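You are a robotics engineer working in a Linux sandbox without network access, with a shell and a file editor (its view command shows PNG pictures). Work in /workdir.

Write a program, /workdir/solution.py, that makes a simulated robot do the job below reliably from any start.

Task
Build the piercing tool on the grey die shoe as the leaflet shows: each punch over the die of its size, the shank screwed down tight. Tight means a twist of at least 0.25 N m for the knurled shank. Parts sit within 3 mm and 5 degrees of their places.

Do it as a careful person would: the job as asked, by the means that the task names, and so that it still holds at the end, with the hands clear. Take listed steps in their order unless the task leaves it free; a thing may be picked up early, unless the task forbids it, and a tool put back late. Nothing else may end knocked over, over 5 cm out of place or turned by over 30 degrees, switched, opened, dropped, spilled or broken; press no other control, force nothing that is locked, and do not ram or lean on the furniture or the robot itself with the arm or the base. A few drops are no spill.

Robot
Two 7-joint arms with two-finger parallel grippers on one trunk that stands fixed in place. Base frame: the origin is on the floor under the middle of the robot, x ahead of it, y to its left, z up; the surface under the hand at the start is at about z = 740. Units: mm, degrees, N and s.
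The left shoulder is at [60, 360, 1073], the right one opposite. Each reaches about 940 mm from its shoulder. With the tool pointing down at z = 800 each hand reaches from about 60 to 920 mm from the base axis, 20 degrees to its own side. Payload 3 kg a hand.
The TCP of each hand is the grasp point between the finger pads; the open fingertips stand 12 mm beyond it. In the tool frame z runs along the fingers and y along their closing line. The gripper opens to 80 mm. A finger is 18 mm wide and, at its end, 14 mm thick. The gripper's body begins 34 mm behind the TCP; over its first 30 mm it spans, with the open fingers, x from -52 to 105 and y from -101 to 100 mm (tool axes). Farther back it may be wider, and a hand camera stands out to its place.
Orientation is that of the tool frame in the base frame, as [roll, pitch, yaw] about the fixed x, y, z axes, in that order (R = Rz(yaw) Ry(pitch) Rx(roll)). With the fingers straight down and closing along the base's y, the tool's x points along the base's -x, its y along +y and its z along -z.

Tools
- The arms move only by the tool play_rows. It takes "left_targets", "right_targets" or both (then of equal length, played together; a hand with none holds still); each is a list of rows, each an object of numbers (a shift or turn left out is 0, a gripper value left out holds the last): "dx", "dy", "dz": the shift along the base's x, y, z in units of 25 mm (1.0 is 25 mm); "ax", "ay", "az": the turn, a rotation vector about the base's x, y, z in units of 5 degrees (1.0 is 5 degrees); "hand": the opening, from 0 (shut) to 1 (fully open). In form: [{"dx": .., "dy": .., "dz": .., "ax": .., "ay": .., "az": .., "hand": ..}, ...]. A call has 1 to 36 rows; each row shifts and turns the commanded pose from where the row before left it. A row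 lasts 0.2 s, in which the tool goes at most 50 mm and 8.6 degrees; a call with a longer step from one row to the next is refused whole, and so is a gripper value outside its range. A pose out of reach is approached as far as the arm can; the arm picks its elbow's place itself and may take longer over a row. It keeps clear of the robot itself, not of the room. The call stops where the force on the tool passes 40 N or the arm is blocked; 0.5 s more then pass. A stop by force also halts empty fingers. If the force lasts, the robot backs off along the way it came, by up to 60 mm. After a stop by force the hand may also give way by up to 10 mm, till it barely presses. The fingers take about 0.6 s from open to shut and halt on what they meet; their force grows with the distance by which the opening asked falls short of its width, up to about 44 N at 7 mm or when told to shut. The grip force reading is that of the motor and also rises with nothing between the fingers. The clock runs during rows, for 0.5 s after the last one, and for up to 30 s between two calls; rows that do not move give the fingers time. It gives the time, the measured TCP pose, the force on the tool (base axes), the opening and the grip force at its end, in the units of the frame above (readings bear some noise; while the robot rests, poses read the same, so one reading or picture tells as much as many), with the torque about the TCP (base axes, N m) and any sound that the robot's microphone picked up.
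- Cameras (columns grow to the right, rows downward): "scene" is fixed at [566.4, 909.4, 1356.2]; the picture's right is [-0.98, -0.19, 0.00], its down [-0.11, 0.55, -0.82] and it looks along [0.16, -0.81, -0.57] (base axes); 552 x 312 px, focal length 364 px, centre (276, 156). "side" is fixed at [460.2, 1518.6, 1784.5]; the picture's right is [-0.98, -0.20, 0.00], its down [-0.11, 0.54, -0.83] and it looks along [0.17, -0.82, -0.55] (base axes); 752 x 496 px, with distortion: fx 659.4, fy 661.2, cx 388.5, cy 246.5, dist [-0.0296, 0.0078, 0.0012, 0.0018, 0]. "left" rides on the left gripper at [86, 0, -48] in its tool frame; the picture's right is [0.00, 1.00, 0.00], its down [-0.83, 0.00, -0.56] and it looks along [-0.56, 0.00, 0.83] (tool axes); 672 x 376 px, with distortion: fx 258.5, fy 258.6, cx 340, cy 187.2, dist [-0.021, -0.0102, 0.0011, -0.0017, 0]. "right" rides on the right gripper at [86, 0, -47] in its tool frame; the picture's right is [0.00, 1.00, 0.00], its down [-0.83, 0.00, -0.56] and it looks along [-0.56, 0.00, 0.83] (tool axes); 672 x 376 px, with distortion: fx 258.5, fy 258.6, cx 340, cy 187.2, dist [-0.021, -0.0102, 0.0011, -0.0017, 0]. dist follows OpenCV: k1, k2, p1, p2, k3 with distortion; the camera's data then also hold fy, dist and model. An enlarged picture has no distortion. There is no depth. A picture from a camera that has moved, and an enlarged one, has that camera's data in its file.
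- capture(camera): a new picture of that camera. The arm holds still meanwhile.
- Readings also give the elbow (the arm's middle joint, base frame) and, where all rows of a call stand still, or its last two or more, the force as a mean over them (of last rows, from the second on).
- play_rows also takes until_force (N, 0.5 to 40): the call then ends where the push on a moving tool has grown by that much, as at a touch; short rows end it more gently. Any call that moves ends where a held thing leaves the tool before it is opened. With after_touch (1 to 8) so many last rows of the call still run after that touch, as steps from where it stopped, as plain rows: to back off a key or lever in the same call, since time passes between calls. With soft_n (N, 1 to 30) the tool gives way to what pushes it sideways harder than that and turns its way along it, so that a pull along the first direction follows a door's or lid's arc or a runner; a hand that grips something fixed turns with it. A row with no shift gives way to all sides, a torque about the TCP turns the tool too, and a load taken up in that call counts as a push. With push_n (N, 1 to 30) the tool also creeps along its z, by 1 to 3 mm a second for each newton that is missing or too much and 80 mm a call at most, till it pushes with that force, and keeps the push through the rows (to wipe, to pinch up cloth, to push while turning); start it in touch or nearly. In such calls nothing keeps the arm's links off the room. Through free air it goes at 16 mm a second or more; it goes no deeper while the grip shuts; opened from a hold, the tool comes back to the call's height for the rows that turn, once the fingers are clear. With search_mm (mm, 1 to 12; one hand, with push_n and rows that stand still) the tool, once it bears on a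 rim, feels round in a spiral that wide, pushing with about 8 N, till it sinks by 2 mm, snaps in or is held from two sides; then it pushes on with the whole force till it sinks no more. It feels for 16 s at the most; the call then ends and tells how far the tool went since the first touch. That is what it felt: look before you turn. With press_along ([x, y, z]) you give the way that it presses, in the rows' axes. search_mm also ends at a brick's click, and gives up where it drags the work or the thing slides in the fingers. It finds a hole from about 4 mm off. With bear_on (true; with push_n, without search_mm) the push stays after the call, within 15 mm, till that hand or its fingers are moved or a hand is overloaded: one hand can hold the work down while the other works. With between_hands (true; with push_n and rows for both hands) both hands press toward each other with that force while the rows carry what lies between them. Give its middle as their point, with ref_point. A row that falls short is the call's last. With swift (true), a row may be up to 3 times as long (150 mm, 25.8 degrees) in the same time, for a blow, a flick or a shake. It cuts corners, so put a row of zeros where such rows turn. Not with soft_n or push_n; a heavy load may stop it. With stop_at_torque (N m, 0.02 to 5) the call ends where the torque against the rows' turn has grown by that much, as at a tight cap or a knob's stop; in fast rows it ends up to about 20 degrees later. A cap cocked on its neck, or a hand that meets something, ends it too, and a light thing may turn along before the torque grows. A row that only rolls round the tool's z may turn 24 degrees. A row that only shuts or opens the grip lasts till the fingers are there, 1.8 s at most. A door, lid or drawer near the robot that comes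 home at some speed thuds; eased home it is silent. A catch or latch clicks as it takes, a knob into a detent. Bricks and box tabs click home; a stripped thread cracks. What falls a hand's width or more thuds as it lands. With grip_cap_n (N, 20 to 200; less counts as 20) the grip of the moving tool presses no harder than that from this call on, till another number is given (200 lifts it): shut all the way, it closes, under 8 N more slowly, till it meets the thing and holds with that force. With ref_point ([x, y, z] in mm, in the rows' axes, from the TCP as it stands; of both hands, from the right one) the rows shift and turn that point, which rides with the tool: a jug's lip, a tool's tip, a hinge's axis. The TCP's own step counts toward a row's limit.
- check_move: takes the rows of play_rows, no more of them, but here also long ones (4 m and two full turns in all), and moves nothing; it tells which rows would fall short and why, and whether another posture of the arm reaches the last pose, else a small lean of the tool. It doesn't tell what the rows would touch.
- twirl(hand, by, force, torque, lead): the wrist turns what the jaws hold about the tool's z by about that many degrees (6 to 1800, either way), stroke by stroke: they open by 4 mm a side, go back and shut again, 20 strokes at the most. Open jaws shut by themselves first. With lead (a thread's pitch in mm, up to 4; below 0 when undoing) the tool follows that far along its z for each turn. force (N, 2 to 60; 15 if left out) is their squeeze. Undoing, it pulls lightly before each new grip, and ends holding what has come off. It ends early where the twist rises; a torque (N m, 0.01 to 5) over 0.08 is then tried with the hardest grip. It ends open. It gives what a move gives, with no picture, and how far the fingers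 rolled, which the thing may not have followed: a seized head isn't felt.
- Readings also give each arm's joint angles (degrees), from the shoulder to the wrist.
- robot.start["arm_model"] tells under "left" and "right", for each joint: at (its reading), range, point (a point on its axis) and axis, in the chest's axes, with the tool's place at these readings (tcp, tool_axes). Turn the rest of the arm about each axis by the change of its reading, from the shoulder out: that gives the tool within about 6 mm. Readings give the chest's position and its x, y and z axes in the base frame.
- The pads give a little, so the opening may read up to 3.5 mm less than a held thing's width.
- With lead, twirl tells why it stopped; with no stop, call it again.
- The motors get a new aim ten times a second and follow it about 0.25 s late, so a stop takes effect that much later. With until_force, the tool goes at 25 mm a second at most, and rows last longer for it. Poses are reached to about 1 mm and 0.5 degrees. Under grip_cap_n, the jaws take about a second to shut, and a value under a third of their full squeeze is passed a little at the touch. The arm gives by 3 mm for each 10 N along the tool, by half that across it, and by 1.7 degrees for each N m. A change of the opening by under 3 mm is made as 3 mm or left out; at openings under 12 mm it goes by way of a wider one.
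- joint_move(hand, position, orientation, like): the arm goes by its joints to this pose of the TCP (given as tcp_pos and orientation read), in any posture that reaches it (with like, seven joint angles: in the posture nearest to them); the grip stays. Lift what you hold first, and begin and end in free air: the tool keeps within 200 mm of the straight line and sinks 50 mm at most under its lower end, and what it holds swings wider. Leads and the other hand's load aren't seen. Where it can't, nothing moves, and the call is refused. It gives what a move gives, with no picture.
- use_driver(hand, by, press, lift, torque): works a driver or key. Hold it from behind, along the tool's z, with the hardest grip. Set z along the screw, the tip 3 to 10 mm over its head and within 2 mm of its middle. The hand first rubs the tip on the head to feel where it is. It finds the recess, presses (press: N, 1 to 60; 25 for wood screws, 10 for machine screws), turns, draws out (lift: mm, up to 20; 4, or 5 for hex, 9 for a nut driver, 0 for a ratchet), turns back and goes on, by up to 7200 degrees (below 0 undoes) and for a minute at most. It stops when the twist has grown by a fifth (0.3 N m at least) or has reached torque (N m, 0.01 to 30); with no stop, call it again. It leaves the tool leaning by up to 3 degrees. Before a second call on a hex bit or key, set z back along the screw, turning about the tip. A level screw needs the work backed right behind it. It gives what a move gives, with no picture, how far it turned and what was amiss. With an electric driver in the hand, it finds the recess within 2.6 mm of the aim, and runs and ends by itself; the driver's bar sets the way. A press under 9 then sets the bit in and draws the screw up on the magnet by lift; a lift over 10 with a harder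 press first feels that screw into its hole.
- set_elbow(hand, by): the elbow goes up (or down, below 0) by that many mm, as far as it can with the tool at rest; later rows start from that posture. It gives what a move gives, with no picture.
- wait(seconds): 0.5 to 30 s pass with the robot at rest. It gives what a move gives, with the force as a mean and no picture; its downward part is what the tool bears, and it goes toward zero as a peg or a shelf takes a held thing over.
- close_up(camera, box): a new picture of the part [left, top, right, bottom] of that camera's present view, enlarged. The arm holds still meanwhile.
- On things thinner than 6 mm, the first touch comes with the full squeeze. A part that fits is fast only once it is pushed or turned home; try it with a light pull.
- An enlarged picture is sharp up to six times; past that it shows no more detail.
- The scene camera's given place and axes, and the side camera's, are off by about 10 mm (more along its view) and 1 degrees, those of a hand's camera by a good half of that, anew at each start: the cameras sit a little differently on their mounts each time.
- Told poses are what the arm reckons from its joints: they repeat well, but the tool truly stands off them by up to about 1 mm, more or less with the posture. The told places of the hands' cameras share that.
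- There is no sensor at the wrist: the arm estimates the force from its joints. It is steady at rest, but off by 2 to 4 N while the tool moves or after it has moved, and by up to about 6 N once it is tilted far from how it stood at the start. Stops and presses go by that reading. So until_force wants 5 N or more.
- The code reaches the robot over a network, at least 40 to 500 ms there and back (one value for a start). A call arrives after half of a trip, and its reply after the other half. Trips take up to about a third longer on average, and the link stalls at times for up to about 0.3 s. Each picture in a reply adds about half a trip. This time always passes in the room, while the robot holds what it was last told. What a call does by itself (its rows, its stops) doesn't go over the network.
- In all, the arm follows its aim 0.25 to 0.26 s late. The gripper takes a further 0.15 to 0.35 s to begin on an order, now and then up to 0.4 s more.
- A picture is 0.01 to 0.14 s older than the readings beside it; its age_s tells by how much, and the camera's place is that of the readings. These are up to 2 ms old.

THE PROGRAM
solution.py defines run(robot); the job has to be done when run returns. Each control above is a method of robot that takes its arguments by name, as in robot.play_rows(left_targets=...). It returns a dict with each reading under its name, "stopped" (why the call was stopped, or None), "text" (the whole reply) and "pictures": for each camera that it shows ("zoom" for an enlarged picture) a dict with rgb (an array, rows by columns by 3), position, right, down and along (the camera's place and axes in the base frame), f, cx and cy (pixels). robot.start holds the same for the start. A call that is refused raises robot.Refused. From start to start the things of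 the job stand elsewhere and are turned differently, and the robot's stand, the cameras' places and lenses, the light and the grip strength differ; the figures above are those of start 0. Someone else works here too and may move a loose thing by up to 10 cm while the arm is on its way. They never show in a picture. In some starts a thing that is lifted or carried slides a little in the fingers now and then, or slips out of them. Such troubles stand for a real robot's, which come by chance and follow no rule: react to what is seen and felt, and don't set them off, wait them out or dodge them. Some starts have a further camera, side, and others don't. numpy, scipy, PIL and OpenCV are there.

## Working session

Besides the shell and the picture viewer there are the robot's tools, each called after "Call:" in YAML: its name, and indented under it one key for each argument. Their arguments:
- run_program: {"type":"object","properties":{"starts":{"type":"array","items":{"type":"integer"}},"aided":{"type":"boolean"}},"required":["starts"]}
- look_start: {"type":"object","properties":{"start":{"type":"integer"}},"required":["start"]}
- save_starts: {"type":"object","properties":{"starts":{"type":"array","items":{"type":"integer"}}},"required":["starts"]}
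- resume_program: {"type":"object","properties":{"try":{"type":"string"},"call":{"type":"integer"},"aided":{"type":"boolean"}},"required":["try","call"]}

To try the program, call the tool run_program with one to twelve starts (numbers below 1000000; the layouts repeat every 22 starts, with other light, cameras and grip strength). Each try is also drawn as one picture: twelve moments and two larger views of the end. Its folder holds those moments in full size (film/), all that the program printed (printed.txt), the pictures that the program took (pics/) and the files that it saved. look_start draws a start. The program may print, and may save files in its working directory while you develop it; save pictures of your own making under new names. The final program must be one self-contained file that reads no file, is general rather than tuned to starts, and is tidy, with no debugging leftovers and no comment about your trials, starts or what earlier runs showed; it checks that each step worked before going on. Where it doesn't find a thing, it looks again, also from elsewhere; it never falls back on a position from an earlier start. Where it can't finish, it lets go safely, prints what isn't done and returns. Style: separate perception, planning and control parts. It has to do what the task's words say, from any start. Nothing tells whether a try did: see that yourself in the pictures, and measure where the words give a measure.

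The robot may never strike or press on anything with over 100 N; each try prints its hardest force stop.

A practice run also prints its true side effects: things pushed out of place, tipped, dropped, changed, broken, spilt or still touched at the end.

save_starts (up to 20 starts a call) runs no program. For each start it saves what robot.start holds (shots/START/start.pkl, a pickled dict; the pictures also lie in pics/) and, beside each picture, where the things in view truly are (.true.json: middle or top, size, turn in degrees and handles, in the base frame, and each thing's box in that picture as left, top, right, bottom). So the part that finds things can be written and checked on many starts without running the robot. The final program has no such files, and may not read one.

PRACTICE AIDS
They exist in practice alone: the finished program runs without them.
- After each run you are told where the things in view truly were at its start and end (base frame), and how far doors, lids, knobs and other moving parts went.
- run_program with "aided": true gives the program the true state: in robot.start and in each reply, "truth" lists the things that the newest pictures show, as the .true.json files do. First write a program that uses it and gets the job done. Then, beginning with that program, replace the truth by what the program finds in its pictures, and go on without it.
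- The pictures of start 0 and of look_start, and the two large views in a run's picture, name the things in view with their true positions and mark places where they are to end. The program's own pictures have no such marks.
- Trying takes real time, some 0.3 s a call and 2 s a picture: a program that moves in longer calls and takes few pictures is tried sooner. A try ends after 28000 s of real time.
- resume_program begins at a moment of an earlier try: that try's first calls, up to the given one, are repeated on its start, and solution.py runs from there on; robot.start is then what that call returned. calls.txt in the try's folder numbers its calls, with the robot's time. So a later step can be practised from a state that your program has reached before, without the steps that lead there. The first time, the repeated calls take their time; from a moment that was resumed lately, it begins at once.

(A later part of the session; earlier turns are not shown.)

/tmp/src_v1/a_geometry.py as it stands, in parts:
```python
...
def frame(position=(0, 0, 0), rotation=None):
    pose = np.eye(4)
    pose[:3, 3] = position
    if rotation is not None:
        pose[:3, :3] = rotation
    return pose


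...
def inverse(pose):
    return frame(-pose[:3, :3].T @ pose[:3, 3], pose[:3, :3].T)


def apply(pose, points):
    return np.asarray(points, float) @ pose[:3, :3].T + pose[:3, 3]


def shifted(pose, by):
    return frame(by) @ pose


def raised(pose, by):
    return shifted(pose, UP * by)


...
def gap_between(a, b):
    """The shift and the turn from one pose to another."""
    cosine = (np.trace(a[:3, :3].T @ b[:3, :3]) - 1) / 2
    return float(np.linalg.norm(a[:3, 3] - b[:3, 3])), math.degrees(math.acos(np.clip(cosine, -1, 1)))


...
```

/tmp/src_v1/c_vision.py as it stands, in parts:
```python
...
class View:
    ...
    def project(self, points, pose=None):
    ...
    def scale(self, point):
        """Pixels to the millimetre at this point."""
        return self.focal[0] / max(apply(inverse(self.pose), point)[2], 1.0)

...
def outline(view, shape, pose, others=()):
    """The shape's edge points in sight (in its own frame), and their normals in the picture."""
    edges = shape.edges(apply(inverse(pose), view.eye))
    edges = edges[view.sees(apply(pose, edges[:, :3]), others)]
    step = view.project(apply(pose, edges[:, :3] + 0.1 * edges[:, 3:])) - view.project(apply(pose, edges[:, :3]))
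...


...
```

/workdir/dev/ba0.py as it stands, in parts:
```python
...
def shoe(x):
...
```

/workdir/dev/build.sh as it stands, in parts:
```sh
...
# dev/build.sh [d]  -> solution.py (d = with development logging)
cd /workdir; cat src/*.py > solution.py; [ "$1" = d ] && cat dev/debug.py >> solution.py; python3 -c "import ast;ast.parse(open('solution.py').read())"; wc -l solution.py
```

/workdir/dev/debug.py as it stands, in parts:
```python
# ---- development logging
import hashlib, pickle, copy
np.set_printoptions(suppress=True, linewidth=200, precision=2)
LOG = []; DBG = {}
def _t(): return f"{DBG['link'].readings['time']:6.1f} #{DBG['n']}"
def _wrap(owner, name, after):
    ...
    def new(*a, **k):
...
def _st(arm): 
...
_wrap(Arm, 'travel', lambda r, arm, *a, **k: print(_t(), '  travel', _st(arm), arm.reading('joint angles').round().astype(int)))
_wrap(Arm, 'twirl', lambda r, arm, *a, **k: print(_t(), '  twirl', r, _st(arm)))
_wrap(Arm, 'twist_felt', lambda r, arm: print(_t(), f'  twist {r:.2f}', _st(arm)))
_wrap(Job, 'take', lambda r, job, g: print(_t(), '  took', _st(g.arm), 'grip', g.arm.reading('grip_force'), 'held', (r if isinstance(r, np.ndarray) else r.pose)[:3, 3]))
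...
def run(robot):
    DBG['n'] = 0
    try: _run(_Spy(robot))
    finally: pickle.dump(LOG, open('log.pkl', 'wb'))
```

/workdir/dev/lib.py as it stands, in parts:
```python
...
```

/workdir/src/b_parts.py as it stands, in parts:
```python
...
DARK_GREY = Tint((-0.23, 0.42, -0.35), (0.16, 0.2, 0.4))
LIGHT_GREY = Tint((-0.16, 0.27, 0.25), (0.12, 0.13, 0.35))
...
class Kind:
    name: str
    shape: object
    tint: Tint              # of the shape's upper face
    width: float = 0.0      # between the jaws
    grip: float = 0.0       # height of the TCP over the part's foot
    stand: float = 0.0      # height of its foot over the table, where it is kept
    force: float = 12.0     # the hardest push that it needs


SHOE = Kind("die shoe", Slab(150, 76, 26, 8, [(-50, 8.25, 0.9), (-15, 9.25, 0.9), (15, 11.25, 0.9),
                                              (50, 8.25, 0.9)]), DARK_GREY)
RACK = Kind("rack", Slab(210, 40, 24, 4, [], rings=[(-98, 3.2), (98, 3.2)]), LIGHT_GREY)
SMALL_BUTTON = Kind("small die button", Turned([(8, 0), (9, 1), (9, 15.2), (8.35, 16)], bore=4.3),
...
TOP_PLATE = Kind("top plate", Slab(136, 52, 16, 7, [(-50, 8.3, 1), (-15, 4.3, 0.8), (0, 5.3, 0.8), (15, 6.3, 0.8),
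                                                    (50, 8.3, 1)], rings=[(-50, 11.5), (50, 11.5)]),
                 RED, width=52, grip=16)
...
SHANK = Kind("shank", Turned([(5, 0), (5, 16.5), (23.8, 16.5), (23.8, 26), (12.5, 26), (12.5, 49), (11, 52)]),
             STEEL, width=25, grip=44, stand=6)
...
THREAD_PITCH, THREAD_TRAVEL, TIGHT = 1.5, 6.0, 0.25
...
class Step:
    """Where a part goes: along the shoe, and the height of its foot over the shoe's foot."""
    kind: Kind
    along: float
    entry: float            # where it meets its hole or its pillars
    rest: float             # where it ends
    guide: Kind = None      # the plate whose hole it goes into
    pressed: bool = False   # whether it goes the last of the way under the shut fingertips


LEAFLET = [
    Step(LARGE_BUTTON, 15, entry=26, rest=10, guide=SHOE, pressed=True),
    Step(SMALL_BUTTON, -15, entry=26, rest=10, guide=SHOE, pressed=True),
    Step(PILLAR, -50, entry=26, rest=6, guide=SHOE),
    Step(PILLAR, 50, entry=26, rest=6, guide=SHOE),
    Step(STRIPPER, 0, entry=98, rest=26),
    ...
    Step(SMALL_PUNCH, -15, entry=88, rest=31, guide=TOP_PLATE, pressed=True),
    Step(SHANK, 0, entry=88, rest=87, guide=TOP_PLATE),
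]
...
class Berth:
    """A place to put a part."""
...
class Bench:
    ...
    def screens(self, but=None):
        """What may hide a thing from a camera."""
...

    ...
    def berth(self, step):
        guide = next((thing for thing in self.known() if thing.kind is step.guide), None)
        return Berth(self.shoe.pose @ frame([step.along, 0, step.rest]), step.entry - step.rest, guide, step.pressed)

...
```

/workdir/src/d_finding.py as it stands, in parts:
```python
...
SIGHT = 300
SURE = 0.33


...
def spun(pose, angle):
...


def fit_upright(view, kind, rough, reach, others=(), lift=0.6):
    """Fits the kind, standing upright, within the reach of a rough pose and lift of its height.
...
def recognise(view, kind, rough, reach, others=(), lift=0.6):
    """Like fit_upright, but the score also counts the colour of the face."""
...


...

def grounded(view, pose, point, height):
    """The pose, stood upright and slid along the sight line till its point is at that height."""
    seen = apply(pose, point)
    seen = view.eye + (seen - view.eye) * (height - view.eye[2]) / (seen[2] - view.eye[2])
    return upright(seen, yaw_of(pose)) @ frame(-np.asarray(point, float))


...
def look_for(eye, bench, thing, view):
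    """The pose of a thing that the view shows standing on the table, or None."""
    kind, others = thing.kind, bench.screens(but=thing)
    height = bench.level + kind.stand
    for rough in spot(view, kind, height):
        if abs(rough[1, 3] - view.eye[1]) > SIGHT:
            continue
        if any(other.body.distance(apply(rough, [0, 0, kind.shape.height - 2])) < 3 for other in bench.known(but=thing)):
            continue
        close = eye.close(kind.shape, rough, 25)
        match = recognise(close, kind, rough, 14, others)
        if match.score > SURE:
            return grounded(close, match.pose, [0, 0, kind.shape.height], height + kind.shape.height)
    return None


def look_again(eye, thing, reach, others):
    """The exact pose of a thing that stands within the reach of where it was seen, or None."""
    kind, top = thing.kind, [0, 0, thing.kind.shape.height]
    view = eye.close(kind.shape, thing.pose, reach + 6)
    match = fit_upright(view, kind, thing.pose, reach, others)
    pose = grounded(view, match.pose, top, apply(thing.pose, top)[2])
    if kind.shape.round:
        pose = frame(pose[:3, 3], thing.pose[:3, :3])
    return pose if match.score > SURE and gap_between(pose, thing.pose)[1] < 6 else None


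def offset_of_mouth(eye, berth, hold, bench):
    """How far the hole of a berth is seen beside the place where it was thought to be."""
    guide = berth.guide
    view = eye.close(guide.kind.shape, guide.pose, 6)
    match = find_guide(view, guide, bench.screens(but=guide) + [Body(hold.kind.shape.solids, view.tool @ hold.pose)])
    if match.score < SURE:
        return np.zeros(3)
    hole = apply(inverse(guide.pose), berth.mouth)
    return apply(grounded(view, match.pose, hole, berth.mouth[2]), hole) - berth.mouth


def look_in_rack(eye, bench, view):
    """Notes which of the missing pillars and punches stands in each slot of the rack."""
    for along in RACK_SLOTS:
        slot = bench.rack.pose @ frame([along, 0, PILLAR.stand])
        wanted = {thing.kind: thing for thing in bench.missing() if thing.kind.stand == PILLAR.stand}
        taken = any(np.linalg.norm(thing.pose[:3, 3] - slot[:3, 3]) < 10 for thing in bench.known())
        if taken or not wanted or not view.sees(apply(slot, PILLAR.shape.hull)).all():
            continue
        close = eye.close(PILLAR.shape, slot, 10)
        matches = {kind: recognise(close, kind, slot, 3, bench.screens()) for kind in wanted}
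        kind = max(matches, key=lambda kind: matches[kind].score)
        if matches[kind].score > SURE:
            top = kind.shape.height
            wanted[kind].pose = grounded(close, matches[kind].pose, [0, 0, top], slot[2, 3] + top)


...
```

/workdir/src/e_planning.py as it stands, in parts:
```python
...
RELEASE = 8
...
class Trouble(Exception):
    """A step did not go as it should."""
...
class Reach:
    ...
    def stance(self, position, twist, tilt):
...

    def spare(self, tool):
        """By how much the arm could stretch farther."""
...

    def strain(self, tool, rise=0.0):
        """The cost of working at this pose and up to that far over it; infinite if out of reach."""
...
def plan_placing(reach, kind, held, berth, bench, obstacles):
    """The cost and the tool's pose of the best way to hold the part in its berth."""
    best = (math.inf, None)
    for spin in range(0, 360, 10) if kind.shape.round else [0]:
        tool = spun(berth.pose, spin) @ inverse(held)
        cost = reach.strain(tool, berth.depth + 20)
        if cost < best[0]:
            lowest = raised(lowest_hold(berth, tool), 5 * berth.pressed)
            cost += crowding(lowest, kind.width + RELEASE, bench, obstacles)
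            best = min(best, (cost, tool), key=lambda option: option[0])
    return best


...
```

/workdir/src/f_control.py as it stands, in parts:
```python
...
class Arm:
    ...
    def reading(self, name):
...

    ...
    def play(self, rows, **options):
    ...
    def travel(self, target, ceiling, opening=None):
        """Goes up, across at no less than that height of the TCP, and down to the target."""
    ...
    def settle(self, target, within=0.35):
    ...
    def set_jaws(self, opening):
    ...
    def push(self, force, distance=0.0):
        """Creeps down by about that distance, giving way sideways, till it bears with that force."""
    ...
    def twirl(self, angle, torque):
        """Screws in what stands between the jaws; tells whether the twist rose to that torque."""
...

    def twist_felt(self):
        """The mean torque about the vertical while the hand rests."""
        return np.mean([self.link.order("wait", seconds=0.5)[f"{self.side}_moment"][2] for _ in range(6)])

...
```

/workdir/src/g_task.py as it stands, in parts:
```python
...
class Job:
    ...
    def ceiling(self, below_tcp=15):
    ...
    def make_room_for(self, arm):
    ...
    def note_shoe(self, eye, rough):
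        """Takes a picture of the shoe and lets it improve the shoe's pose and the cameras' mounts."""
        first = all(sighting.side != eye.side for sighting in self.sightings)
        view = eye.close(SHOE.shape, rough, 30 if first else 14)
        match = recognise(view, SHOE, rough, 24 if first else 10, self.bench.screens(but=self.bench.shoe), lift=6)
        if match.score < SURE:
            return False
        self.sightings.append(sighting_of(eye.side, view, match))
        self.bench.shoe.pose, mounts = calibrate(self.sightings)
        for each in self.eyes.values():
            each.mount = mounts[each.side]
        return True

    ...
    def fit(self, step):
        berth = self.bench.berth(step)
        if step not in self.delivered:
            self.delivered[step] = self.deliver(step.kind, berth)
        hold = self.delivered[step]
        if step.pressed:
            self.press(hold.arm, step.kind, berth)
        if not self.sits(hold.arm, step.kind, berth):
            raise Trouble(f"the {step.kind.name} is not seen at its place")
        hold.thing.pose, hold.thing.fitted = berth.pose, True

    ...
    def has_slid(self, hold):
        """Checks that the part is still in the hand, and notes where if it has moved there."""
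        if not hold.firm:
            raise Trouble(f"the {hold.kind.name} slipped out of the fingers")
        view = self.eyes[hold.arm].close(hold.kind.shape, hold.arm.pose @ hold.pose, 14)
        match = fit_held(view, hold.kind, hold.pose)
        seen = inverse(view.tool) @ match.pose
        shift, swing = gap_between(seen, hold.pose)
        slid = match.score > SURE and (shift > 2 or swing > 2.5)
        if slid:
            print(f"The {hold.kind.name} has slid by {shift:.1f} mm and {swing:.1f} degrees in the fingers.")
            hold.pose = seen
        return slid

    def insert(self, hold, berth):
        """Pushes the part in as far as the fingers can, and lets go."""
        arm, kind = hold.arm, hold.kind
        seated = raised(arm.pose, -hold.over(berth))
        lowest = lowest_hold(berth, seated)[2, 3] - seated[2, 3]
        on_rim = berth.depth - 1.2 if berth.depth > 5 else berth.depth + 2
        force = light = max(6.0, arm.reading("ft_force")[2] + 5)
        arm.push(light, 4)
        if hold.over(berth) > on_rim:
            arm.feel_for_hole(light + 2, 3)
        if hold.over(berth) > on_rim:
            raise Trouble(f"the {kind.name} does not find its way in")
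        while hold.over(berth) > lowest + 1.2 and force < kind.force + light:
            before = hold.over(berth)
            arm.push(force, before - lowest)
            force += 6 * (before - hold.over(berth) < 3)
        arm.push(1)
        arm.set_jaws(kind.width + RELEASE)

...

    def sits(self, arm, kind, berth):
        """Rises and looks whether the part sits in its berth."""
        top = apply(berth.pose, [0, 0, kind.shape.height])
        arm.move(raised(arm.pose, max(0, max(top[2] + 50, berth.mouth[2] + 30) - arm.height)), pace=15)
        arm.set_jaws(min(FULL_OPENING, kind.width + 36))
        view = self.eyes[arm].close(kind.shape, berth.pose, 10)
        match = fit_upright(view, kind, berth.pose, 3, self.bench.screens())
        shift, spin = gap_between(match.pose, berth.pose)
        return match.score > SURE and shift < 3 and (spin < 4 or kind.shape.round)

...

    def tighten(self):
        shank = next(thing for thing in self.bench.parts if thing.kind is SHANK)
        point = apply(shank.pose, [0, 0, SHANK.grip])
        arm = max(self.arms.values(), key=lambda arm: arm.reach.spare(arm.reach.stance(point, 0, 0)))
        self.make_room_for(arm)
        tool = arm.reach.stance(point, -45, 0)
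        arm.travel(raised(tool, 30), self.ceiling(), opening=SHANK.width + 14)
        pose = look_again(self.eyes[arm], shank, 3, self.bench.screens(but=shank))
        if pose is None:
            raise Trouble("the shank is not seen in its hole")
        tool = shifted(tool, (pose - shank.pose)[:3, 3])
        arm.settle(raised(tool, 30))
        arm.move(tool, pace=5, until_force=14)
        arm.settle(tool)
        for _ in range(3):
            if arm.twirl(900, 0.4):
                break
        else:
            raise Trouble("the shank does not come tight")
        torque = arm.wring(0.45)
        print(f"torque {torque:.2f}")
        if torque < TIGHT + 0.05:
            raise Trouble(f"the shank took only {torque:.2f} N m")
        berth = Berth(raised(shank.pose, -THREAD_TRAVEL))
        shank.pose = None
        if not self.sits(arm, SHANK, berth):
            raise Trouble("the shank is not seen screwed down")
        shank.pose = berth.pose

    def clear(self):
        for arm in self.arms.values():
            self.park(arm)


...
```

```bash
cd /workdir && python3 - <<'EOF'
def sub(path, old, new, count=1):
    s=open(path).read(); assert old in s, (path, old); open(path,'w').write(s.replace(old,new,count))
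p='src/b_parts.py'
sub(p,"""    force: float = 12.0     # the hardest push that it needs
""","""    force: float = 12.0     # the hardest push that it needs
    sure: float = 0.33      # the least share of its outline that has to show as edges
""")
sub(p,"(50, 8.25, 0.9)]), DARK_GREY)","(50, 8.25, 0.9)]), DARK_GREY, sure=0.42)")
sub(p,"(98, 3.2)]), LIGHT_GREY)","(98, 3.2)]), LIGHT_GREY, sure=0.5)")
sub(p,"""under the shut fingertips

""","""under the shut fingertips
    screw: float = 0.0      # by how much it is screwed in before the fingers let go

""")
sub(p,"Step(SHANK, 0, entry=88, rest=87, guide=TOP_PLATE)","Step(SHANK, 0, entry=88, rest=87, guide=TOP_PLATE, screw=80)")
sub(p,"""    pressed: bool = False

    @property
    def mouth""","""    pressed: bool = False
    screw: float = 0.0

    @property
    def mouth""")
sub(p,"""        return Berth(self.shoe.pose @ frame([step.along, 0, step.rest]), step.entry - step.rest, guide, step.pressed)""",
"""        pose = self.shoe.pose @ frame([step.along, 0, step.rest])
        return Berth(pose, step.entry - step.rest, guide, step.pressed, step.screw)""")

p='src/d_finding.py'
sub(p,"SURE = 0.33\n","")
sub(p,"        if match.score > SURE:\n            return grounded(close","        if match.score > kind.sure:\n            return grounded(close")
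sub(p,"match.score > SURE and gap","match.score > kind.sure and gap")
sub(p,"if match.score < SURE:\n        return np.zeros(3)","if match.score < guide.kind.sure:\n        return np.zeros(3)")
sub(p,"{kind: recognise(close, kind, slot, 3, bench.screens())","{kind: fit_upright(close, kind, slot, 3, bench.screens())")
sub(p,"if matches[kind].score > SURE:","if matches[kind].score > 1.2 * kind.sure:")
sub(p,'''def grounded(''','''def apparent_move(view, shape, before, after):
    """How far the shape's outline is seen to move from one pose to the other, across the sight lines."""
    points, normals = outline(view, shape, before)
    move = view.project(apply(after, points)) - view.project(apply(before, points))
    return float(np.sqrt(np.mean((move * normals).sum(1) ** 2))) / view.scale(before[:3, 3])


def grounded(''')

p='src/e_planning.py'
sub(p,"""        cost = reach.strain(tool, berth.depth + 20)
""","""        cost = reach.strain(tool, berth.depth + 20)
        if berth.screw:
            cost = max(cost, reach.strain(spun(berth.pose, spin - berth.screw) @ inverse(held)))
""")

p='src/f_control.py'
s=open(p).read()
a=s.index('    def twist_felt')
s=s[:a]+'''    def screw_on(self, angle, force):
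        """Turns the hand clockwise about the vertical while it bears down with that force."""
        count = math.ceil(angle / 5)
        self.play([{"az": -angle / count / 5}] * count, push_n=float(force), press_along=[0, 0, -1], soft_n=2)

    def wring(self, torque):
        """Grips, turns clockwise bit by bit up to that torque and lets go; gives the torque reached."""
        opening = self.width
        self.set_jaws(0)
        idle, peak = self.reading("moment")[2], -math.inf
        for _ in range(6):
            self.play([{"az": -0.25}] * 2)
            peak = max(peak, self.reading("moment")[2])
            if peak - idle > torque:
                break
        self.set_jaws(opening)
        return peak - (idle + self.reading("moment")[2]) / 2
'''
open(p,'w').write(s)

p='src/g_task.py'
sub(p,"""        match = recognise(view, SHOE, rough, 24 if first else 10, self.bench.screens(but=self.bench.shoe), lift=6)
        if match.score < SURE:""","""        match = fit_upright(view, SHOE, rough, 24 if first else 10, self.bench.screens(but=self.bench.shoe), lift=6)
        if match.score < SHOE.sure:""")
sub(p,"""        shift, swing = gap_between(seen, hold.pose)
        slid = match.score > SURE and (shift > 2 or swing > 2.5)
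        if slid:
""","""        moved = apparent_move(view, hold.kind.shape, view.tool @ hold.pose, match.pose)
        slid = match.score > hold.kind.sure and moved > 0.9
        if slid:
            shift, swing = gap_between(seen, hold.pose)
""")
sub(p,"""        arm.push(1)
        arm.set_jaws(kind.width + RELEASE)""","""        if berth.screw:
            arm.screw_on(berth.screw, light)
        arm.push(1)
        arm.set_jaws(kind.width + RELEASE)""")
sub(p,"match.score > SURE and shift < 3","match.score > kind.sure and shift < 3")
s=open(p).read()
a=s.index('    def tighten'); b=s.index('    def clear')
s=s[:a]+'''    def tighten(self):
        shank = next(thing for thing in self.bench.parts if thing.kind is SHANK)
        seat = Berth(raised(self.bench.berth(LEAFLET[-1]).pose, -THREAD_TRAVEL))
        arm = self.reach_round(shank)
        height = arm.height
        tight = any(arm.twirl(900, 0.4) for _ in range(3))
        shank.pose = raised(shank.pose, max(arm.height - height, seat.pose[2, 3] - shank.pose[2, 3]))
        if not tight:
            raise Trouble("the shank does not come tight")
        torque = arm.wring(0.45)
        if torque < TIGHT + 0.05:
            raise Trouble(f"the shank took only {torque:.2f} N m")
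        if not self.sits(arm, shank, seat):
            raise Trouble("the shank is not seen screwed down")
        print(f"The shank is tightened with {torque:.2f} N m.")

    def reach_round(self, shank):
        """Puts a pair of open jaws round the shank, along its axis; gives their arm."""
        point = apply(shank.pose, [0, 0, SHANK.grip])
        arm = max(self.arms.values(), key=lambda arm: arm.reach.spare(arm.reach.stance(point, 0, 0)))
        tool = arm.reach.stance(point, -45, 0)
        self.make_room_for(arm)
        arm.travel(raised(tool, 30), self.ceiling(), opening=SHANK.width + 14)
        pose = look_again(self.eyes[arm], shank, 3, self.bench.screens(but=shank))
        if pose is None:
            raise Trouble("the shank is not seen in its hole")
        tool = shifted(tool, (pose - shank.pose)[:3, 3])
        arm.settle(raised(tool, 30))
        arm.move(tool, pace=5, until_force=14)
        arm.settle(tool)
        return arm

'''+s[b:]
s=s.replace("self.sits(hold.arm, step.kind, berth)","self.sits(hold.arm, hold.thing, berth)")
s=s.replace('''    def sits(self, arm, kind, berth):
        """Rises and looks whether the part sits in its berth."""
''','''    def sits(self, arm, thing, berth):
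        """Rises and looks whether the part sits in its berth."""
        kind = thing.kind
''').replace("match = fit_upright(view, kind, berth.pose, 3, self.bench.screens())","match = fit_upright(view, kind, berth.pose, 3, self.bench.screens(but=thing))")
open(p,'w').write(s)
p='dev/debug.py'
sub(p,"_wrap(Arm, 'twist_felt', lambda r, arm: print(_t(), f'  twist {r:.2f}', _st(arm)))","_wrap(Arm, 'wring', lambda r, arm, *a: print(_t(), f'  wring {r:.2f}', _st(arm)))\n_wrap(Arm, 'screw_on', lambda r, arm, *a: print(_t(), f'  screw', _st(arm)))\n_wrap(globals(), 'apparent_move', lambda r, *a: print(_t(), f'     moved {r:.2f}'))")
sub(p,"print(_t(), '  twirl', r, _st(arm))","print(_t(), '  twirl', r, arm.link.readings['fingers rolled'], _st(arm))")
s=open(p).read()
s=s.replace("    finally: pickle.dump(LOG, open('log.pkl', 'wb'))","    finally:\n        pickle.dump(LOG, open('log.pkl', 'wb'))\n        sys.stdout.flush()").replace("import hashlib, pickle, copy","""import hashlib, pickle, copy, sys, builtins
_F = open('log.txt', 'w')
def print(*a):
    builtins.print(*a, file=_F); _F.flush()
    if not (isinstance(a[0], str) and '#' in a[0][:9]): builtins.print(*a)""")
open(p,'w').write(s)
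EOF
grep -n SURE src/*.py; dev/build.sh d; sed -n 1,30p dev/t7.py
```

```text
1573 solution.py
exec(open('/workdir/dev/lib.py').read())
import time,types
K={'stripper plate':STRIPPER,'top plate':TOP_PLATE,'small die button':SMALL_BUTTON,'large die button':LARGE_BUTTON,'blue die spring':SPRING,'knurled shank':SHANK,'guide pillar':PILLAR,'small punch':SMALL_PUNCH,'large punch':LARGE_PUNCH}
def bench_of(n):
    T={}
    for f in glob.glob(f'shots/{n}/pics/*.true.json'):
        for t in json.load(open(f))['things']: T[(t['name'],tuple(t['centre']))]=t
    b=Bench(); dy=-100*(n==12); b.shoe.pose=upright([790,130+dy,740],-90); b.rack.pose=upright([820,-135+dy,740],-90); b.holder=upright([700,-180+dy,746])
    for t in T.values():
        if t['name'] in K: next(p for p in b.missing() if p.kind is K[t['name']]).pose=upright([*t['centre'][:2],t['foot_top_z'][0]],t['yaw'])
    return b
if __name__=='__main__':
  for n in map(int,sys.argv[1:]):
    s=pickle.load(open(f'shots/{n}/start.pkl','rb')); b=bench_of(n); arms=[types.SimpleNamespace(side=k,reach=Reach(s,k)) for k in('left','right')]
    out=[]; t0=time.time()
    for step in LEAFLET:
        try:
            g=plan_grasp(arms,[t for t in b.known() if t.kind is step.kind and not t.fitted],step,b)
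            c,T=plan_placing(g.arm.reach,step,inverse(g.tool)@g.thing.pose,b,b.obstacles(but=g.thing)); R=g.arm.reach
            out.append(f"{g.arm.side[0]}{g.cost:.0f} t{math.degrees(math.asin(g.tool[2,0])):.0f} {R.twist(g.tool):.0f}>{R.twist(T):.0f} o{g.opening-step.kind.width:.0f}"+('' if step.kind.shape.round else f" a{(inverse(g.thing.pose)@g.tool)[0,3]:.0f}"))
            th=g.thing
        except Trouble as e: out.append('FAIL '+step.kind.name); th=next(t for t in b.parts if t.kind is step.kind and not t.fitted)
        th.pose=b.seat(step); th.fitted=True
    print(n,' | '.join(out),f'{time.time()-t0:.1f}s')
```

```bash
cd /workdir && sed -i 's/g=plan_grasp(arms,\(.*\),step,b)/g=plan_grasp(arms,\1,b.berth(step),b)/; s/plan_placing(g.arm.reach,step,inverse(g.tool)@g.thing.pose,b,/plan_placing(g.arm.reach,step.kind,inverse(g.tool)@g.thing.pose,b.berth(step),b,/; s/b.seat(step)/b.berth(step).pose/' dev/t7.py && python3 dev/t7.py 1 2 12
```

```text
1 l9 t0 0>-2 o14 | l9 t0 0>-0 o14 | l26 t28 -180>-175 o14 | r21 t22 -180>-177 o14 | l20 t0 -85>-74 o14 a-14 | l13 t0 -30>1 o14 | l19 t8 -170>-171 o14 | l7 t0 -85>-73 o14 a0 | r31 t28 -180>-178 o14 | r37 t38 -180>-180 o14 | l24 t16 -180>-113 o14 1.2s
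2 l9 t0 0>-0 o14 | l9 t0 0>-5 o14 | l26 t28 -180>-175 o14 | r21 t22 -180>-177 o14 | l16 t0 -73>-74 o14 a-14 | l12 t0 -40>2 o14 | l19 t8 -170>-170 o14 | l7 t0 -95>-73 o14 a0 | r31 t28 -180>-178 o14 | r37 t38 -180>-180 o14 | l24 t16 -180>-113 o14 1.3s
12 l18 t8 -170>-170 o14 | l18 t8 -170>-176 o14 | r24 t22 -180>-180 o14 | r11 t8 -170>-170 o14 | l30 t0 -72>-67 o14 a-14 | l29 t16 -160>-181 o14 | l36 t38 -180>-178 o14 | l19 t0 -65>-67 o14 a-14 | r26 t16 -180>-187 o14 | r36 t28 -180>-188 o14 | r53 t28 -180>-189 o14 0.9s
```

Call:
run_program:
  starts: [1,2,3,12]
  aided: true

```text
start 1: the program ran to its end; ended at 664 s after 414 calls; force stops 0; side effects: none; picture: runs/024_start1/film.png
truly, at the start (base frame, mm): stripper plate middle [617.0, 305.0, 747.0], turned -89.0 degrees; top plate middle [690.0, 331.0, 748.0], turned -88.0 degrees; guide pillar middle [820.0, -60.0, 790.0], turned -90.0 degrees; small die button middle [627.0, -33.0, 748.0], turned -118.0 degrees; blue die spring middle [743.0, 226.0, 756.0], turned -111.0 degrees; small punch middle [820.0, -160.0, 777.0], turned -90.0 degrees; guide pillar middle [820.0, -110.0, 790.0], turned -90.0 degrees; large die button middle [676.0, 32.0, 748.0], turned -117.0 degrees; blue die spring middle [856.0, 269.0, 756.0], turned -112.0 degrees; large punch middle [820.0, -210.0, 777.0], turned -90.0 degrees; knurled shank middle [700.0, -180.0, 772.0], turned -90.0 degrees
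truly, at the end (base frame, mm): stripper plate middle [790.0, 130.0, 773.0], turned -90.0 degrees; top plate middle [790.0, 130.0, 820.0], turned -89.0 degrees; guide pillar middle [790.0, 180.0, 792.0], turned -68.0 degrees; small die button middle [790.0, 145.0, 758.0], turned -98.0 degrees; blue die spring middle [790.0, 80.0, 796.0], turned -91.0 degrees; small punch middle [820.0, -161.0, 777.0], turned -91.0 degrees; guide pillar middle [790.0, 80.0, 792.0], turned -80.0 degrees; large die button middle [790.0, 115.0, 758.0], turned -106.0 degrees; blue die spring middle [790.0, 180.0, 796.0], turned -123.0 degrees; large punch middle [778.0, -228.0, 747.0], turned -3.0 degrees; knurled shank middle [700.0, -180.0, 772.0], turned -90.0 degrees
Trying again to fit the large punch: the right arm was stopped: stopped in row 3 (right hand): the held thing left the tool; the commanded pose is now the measured one.
Trying again to fit the large punch: the large punch is nowhere to be seen.
Trying again to fit the large punch: the large punch is nowhere to be seen.
Trying again to fit the large punch: the large punch is nowhere to be seen.
Stopped: the large punch is nowhere to be seen. Not done: fit the large punch, fit the small punch, fit the shank, tighten the shank.

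start 2: the program ran to its end; ended at 778 s after 500 calls; force stops 0; side effects: none; picture: runs/024_start2/film.png
truly, at the start (base frame, mm): stripper plate middle [674.0, 290.0, 747.0], turned -78.0 degrees; top plate middle [778.0, 420.0, 748.0], turned -90.0 degrees; guide pillar middle [820.0, -60.0, 790.0], turned -90.0 degrees; small die button middle [702.0, -32.0, 748.0], turned -100.0 degrees; blue die spring middle [746.0, 230.0, 756.0], turned -112.0 degrees; small punch middle [820.0, -160.0, 777.0], turned -90.0 degrees; guide pillar middle [820.0, -110.0, 790.0], turned -90.0 degrees; large die button middle [639.0, -109.0, 748.0], turned -100.0 degrees; blue die spring middle [855.0, 374.0, 756.0], turned -75.0 degrees; large punch middle [820.0, -210.0, 777.0], turned -90.0 degrees; knurled shank middle [700.0, -180.0, 772.0], turned -90.0 degrees
truly, at the end (base frame, mm): stripper plate middle [790.0, 129.0, 773.0], turned -90.0 degrees; top plate middle [791.0, 129.0, 820.0], turned -90.0 degrees; guide pillar middle [790.0, 180.0, 792.0], turned -69.0 degrees; small die button middle [790.0, 145.0, 758.0], turned -92.0 degrees; blue die spring middle [790.0, 79.0, 796.0], turned -82.0 degrees; small punch middle [791.0, 144.0, 804.0], turned -81.0 degrees; guide pillar middle [790.0, 80.0, 792.0], turned -79.0 degrees; large die button middle [790.0, 115.0, 758.0], turned -61.0 degrees; blue die spring middle [790.0, 180.0, 796.0], turned -96.0 degrees; large punch middle [791.0, 114.0, 804.0], turned -71.0 degrees; knurled shank middle [601.0, -223.0, 761.0], turned -61.0 degrees
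Trying again to fit the large die button: the large die button is not where it was.
The guide pillar has slid by 1.3 mm and 0.4 degrees in the fingers.
Trying again to fit the shank: the left arm was stopped: stopped in row 4 (left hand): the held thing left the tool; the commanded pose is now the measured one.
Trying again to fit the shank: the shank is nowhere to be seen.
Trying again to fit the shank: the shank is nowhere to be seen.
Trying again to fit the shank: the shank is nowhere to be seen.
Stopped: the shank is nowhere to be seen. Not done: fit the shank, tighten the shank.

start 3: the program ran to its end; ended at 572 s after 300 calls; force stops 1, the hardest at 40 N; side effects: none; picture: runs/024_start3/film.png
truly, at the start (base frame, mm): stripper plate middle [617.0, 345.0, 747.0], turned -68.0 degrees; top plate middle [729.0, 333.0, 748.0], turned -112.0 degrees; guide pillar middle [820.0, -60.0, 790.0], turned -90.0 degrees; small die button middle [721.0, 54.0, 748.0], turned -84.0 degrees; blue die spring middle [865.0, 316.0, 756.0], turned -56.0 degrees; small punch middle [820.0, -160.0, 777.0], turned -90.0 degrees; guide pillar middle [820.0, -110.0, 790.0], turned -90.0 degrees; large die button middle [698.0, -16.0, 748.0], turned -90.0 degrees; blue die spring middle [824.0, 434.0, 756.0], turned -64.0 degrees; large punch middle [820.0, -210.0, 777.0], turned -90.0 degrees; knurled shank middle [700.0, -180.0, 772.0], turned -90.0 degrees
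truly, at the end (base frame, mm): stripper plate middle [790.0, 130.0, 773.0], turned -90.0 degrees; top plate middle [730.0, 332.0, 748.0], turned -112.0 degrees; guide pillar middle [790.0, 180.0, 792.0], turned -68.0 degrees; small die button middle [790.0, 145.0, 758.0], turned -85.0 degrees; blue die spring middle [790.0, 179.0, 796.0], turned -64.0 degrees; small punch middle [820.0, -160.0, 777.0], turned -90.0 degrees; guide pillar middle [790.0, 80.0, 792.0], turned -81.0 degrees; large die button middle [790.0, 115.0, 758.0], turned -79.0 degrees; blue die spring middle [790.0, 80.0, 796.0], turned -92.0 degrees; large punch middle [820.0, -210.0, 777.0], turned -90.0 degrees; knurled shank middle [700.0, -180.0, 772.0], turned -90.0 degrees
Trying again to fit the top plate: the top plate is not seen at its place.
Trying again to fit the top plate: the top plate is not seen at its place.
Trying again to fit the top plate: the top plate is not seen at its place.
Trying again to fit the top plate: the top plate is not seen at its place.
Stopped: the top plate is not seen at its place. Not done: fit the top plate, fit the large punch, fit the small punch, fit the shank, tighten the shank.

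start 12: the program ran to its end; ended at 1231 s after 463 calls; force stops 0; side effects: none; picture: runs/024_start12/film.png
truly, at the start (base frame, mm): stripper plate middle [648.0, 279.0, 747.0], turned -79.0 degrees; top plate middle [754.0, 204.0, 748.0], turned -77.0 degrees; guide pillar middle [820.0, -160.0, 790.0], turned -90.0 degrees; small die button middle [635.0, -10.0, 748.0], turned -123.0 degrees; blue die spring middle [843.0, 183.0, 756.0], turned -64.0 degrees; small punch middle [820.0, -260.0, 777.0], turned -90.0 degrees; guide pillar middle [820.0, -210.0, 790.0], turned -90.0 degrees; large die button middle [644.0, -57.0, 748.0], turned -110.0 degrees; blue die spring middle [921.0, 219.0, 756.0], turned -70.0 degrees; large punch middle [820.0, -310.0, 777.0], turned -90.0 degrees; knurled shank middle [700.0, -280.0, 772.0], turned -90.0 degrees
truly, at the end (base frame, mm): stripper plate middle [790.0, 30.0, 773.0], turned -90.0 degrees; top plate middle [790.0, 30.0, 820.0], turned -92.0 degrees; guide pillar middle [789.0, -20.0, 792.0], turned -82.0 degrees; small die button middle [790.0, 45.0, 758.0], turned -113.0 degrees; blue die spring middle [789.0, -20.0, 796.0], turned -105.0 degrees; small punch middle [791.0, 45.0, 804.0], turned -56.0 degrees; guide pillar middle [791.0, 80.0, 792.0], turned -75.0 degrees; large die button middle [790.0, 15.0, 758.0], turned -99.0 degrees; blue die spring middle [791.0, 80.0, 796.0], turned -76.0 degrees; large punch middle [789.0, 15.0, 804.0], turned -59.0 degrees; knurled shank middle [790.0, 30.0, 847.0], turned -85.0 degrees
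The small die button has slid by 1.9 mm and 0.9 degrees in the fingers.
The guide pillar has slid by 2.6 mm and 0.9 degrees in the fingers.
Trying again to tighten the shank: the shank does not come tight.
Trying again to tighten the shank: the shank took only 0.28 N m.
Trying again to tighten the shank: the shank took only 0.28 N m.
Trying again to tighten the shank: the shank took only 0.28 N m.
Stopped: the shank took only 0.25 N m. Not done: tighten the shank.
```

```bash
cd /workdir
for s in 1 2; do echo "== $s"; grep -B7 -A3 "held thing left" runs/024_start$s/log.txt | head -14 | cut -c1-200; done; echo == 3; awk '/PLAN top plate/{f=1} f' runs/024_start3/log.txt | head -40 | cut -c1-200
```

```text
== 1
 507.8 #281   travel l [ 679.2  519.4 1000.7] h14 t-0.2 r0.0 F[ 0.1 -1.  -0.1] w79.6 [ -7  20  -8 103   3  57  -2]
 514.9 #282   travel r [ 818.6 -209.   835.2] h-169 t27.8 r-0.2 F[-1.6  0.9  1.9] w30.8 [  -7   51   20   89  -40   17 -153]
 514.9 #283   fit large punch 0.65 n124 [ 819.42 -210.03  744.24] d[-0.59 -0.6   0.41] y90.1 l0.2 err[-0.49  0.03  0.24] tilt0
 518.8 #286   settle r [ 819.5 -209.8  835.1] h-169 t27.7 r-0.2 F[-1.7  1.1  0.8] w30.8 off [0.08 0.15 0.45]
 521.0 #287   settle r [ 819.7 -210.1  808.2] h-169 t28.1 r-0.1 F[-1.7  0.7  1.7] w30.8 off [ 0.28 -0.15  0.37]
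 524.0 #290   fit large punch 0.56 n96 [ 819.27 -210.18  744.21] d[-0.15 -0.24  0.38] y90.1 l0.1 err[-0.67 -0.12  0.21] tilt0
 526.1 #291   took r [ 819.6 -210.3  834.2] h-169 t28.0 r-0.1 F[-0.5  1.1  0.2] w16.0 grip 38.6 held [-30.73  -0.12  56.45]
 526.1 #292   ! ['stopped in row 3 (right hand): the held thing left the tool; the commanded pose is now the measured one']
Trying again to fit the large punch: the right arm was stopped: stopped in row 3 (right hand): the held thing left the tool; the commanded pose is now the measured one.
 533.9 #293   travel r [ 678.7 -520.6 1001.2] h-14 t0.1 r-0.0 F[-1.1  0.4  0.5] w0.0 [ -4  20 -12 103   5  58  -3]
 536.4 #294   travel l [ 640.3  279.9 1019.8] h0 t0.1 r-0.0 F[-0.5 -0.9 -0.5] w79.6 [  6   9   2 114   0  56   8]
 536.4 #297   fit large punch 0.04 n135 [ 819.43 -105.81  743.78] d[-0.04  3.43 -0.05] y90.1 l0.0 err[ 41.43 122.2   29.78] tilt87
== 2
 623.4 #353   travel r [ 681.  -518.6 1001.8] h-15 t0.0 r0.1 F[-1.3  0.6 -1.9] w49.3 [  3  21 -19 102   8  58  -5]
 631.1 #354   travel l [ 700.6 -180.4  823. ] h140 t16.0 r-0.1 F[ 0.   1.  -2.7] w39.1 [  24   72   32   51  -39   49 -166]
 631.1 #355   fit shank 0.52 n276 [ 700.44 -180.7   746.72] d[ 0.88 -0.72  1.04] y-0.0 l0.1 err[ 0.47 -0.67  0.72] tilt0
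 633.6 #357   settle l [ 699.8 -179.9  822. ] h140 t16.0 r-0.1 F[-0.1  0.9 -2.4] w39.1 off [-0.13  0.19  0.3 ]
 640.3 #362   settle l [ 699.6 -180.8  790.3] h140 t16.0 r-0.3 F[-0.3 -0.7 -0.5] w39.1 off [-0.33 -0.71  0.62]
 643.2 #365   fit shank 0.52 n199 [ 700.56 -180.79  746.35] d[ 0.64 -0.7   0.67] y-0.0 l0.2 err[ 0.54 -0.72  0.35] tilt0
 645.3 #366   took l [ 699.6 -180.5  815.7] h140 t15.7 r0.1 F[-1.   0.4 -3.9] w24.5 grip 35.5 held [-12.31  -0.57  43.1 ]
 645.3 #367   ! ['stopped in row 4 (left hand): the held thing left the tool; the commanded pose is now the measured one']
Trying again to fit the shank: the left arm was stopped: stopped in row 4 (left hand): the held thing left the tool; the commanded pose is now the measured one.
 653.8 #368   travel l [ 638.8  281.8 1019. ] h0 t-0.2 r-0.2 F[-0.5  0.8 -0.2] w80.0 [  6   9   1 115   0  56   8]
 653.8 #371   fit shank 0.09 n188 [923.4   28.29 745.74] d[-11.1    9.79   0.06] y-0.0 l0.0 err[322.41 251.29  10.74] tilt116
 653.8 #371      tint 0.00
== 3
 515.5 #265 PLAN top plate left cost 7 twist -109 tilt 0 at [729.1  332.6  756.01]
 520.3 #266   travel l [729.8 332.9 778.6] h-112 t-0.2 r0.3 F[ 0.1 -1.  -0.2] w67.3 [ -10   46   14   97  -16   38 -100]
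 520.3 #267   fit top plate 0.70 n458 [729.48 332.63 740.59] d[0.38 0.03 0.58] y-111.6 l0.1 err[ 0.46 -0.35  0.59] tilt0
 524.7 #270   settle l [729.5 332.4 778.2] h-112 t-0.2 r0.3 F[ 0.   0.7 -0.7] w67.3 off [0.31 0.43 0.19]
 529.4 #273   settle l [729.6 331.7 755.7] h-112 t-0.0 r-0.4 F[ 0.3 -1.3  0.7] w67.3 off [ 0.41 -0.27 -0.31]
 529.4 #274   ! ['stopped in row 1 (left hand): the force on the tool passed its limit at 40 N (the readings are from after the stop); the commanded pose is now the measured one']
 532.3 #276   fit top plate 0.70 n438 [730.01 332.35 740.69] d[0.83 0.38 0.69] y-111.7 l0.2 err[-0.01  0.36  0.69] tilt0
 534.7 #277   took l [729.5 331.4 782. ] h-112 t0.0 r-0.5 F[ 1.2  0.1 -1.1] w52.1 grip 0.0 held [-0.43  0.34 15.99]
 538.4 #278   travel l [789.8 130.  862.7] h-90 t0.0 r-0.3 F[-0.4 -1.3 -0.3] w52.1 [  9  55  13  66 -12  61 -67]
 538.4 #279   held top plate 0.11 n442 [789.83 129.83 847.35] d[0.07 0.05 0.96] y-90.0 l0.3 err[  59.79 -202.15  107.35] tilt0
 538.4 #279      moved 0.76
 540.2 #280   settle l [789.7 129.8 856.6] h-90 t0.0 r-0.8 F[ 0.2 -1.2  0.5] w52.1 off [ 0.04 -0.24  0.1 ]
 542.6 #281   push 6 l [789.6 130.2 839.6] h-90 t0.0 r-0.8 F[-0.4 -1.6  0.5] w52.1
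 545.8 #282   push 6 l [789.3 130.1 812.7] h-90 t-0.5 r-0.8 F[ 1.2 -1.   0.2] w52.1
 548.1 #283   push 1 l [789.3 130.3 810.6] h-90 t-0.5 r-0.8 F[-0.1 -0.4  0.4] w52.1
 553.8 #287   fit top plate 0.18 n386 [791.32 132.14 810.52] d[ 1.46  2.53 -1.48] y-89.9 l0.2 err[  61.33 -199.89   70.52] tilt0
Trying again to fit the top plate: the top plate is not seen at its place.
 557.0 #290   fit top plate 0.17 n385 [791.44 132.41 811.35] d[ 1.58  2.8  -0.66] y90.0 l0.2 err[  61.45 -199.62   71.35] tilt0
Trying again to fit the top plate: the top plate is not seen at its place.
 560.3 #293   fit top plate 0.17 n383 [791.21 132.01 811.13] d[ 1.35  2.4  -0.88] y89.9 l0.1 err[  61.21 -200.     71.13] tilt0
Trying again to fit the top plate: the top plate is not seen at its place.
 563.6 #296   fit top plate 0.18 n386 [791.32 131.97 810.97] d[ 1.46  2.36 -1.04] y90.0 l0.0 err[  61.32 -200.04   70.97] tilt0
Trying again to fit the top plate: the top plate is not seen at its place.
 566.9 #299   fit top plate 0.19 n385 [790.92 131.13 809.8 ] d[ 1.06  1.52 -2.21] y-89.5 l0.0 err[  60.92 -200.88   69.8 ] tilt0
Stopped: the top plate is not seen at its place. Not done: fit the top plate, fit the large punch, fit the small punch, fit the shank, tighten the shank.
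 572.0 #300   travel l [ 680.2  519.2 1000.3] h14 t-0.2 r-0.3 F[ 1.2 -2.5 -0.8] w79.8 [ -8  20  -8 103   3  57  -2]
```

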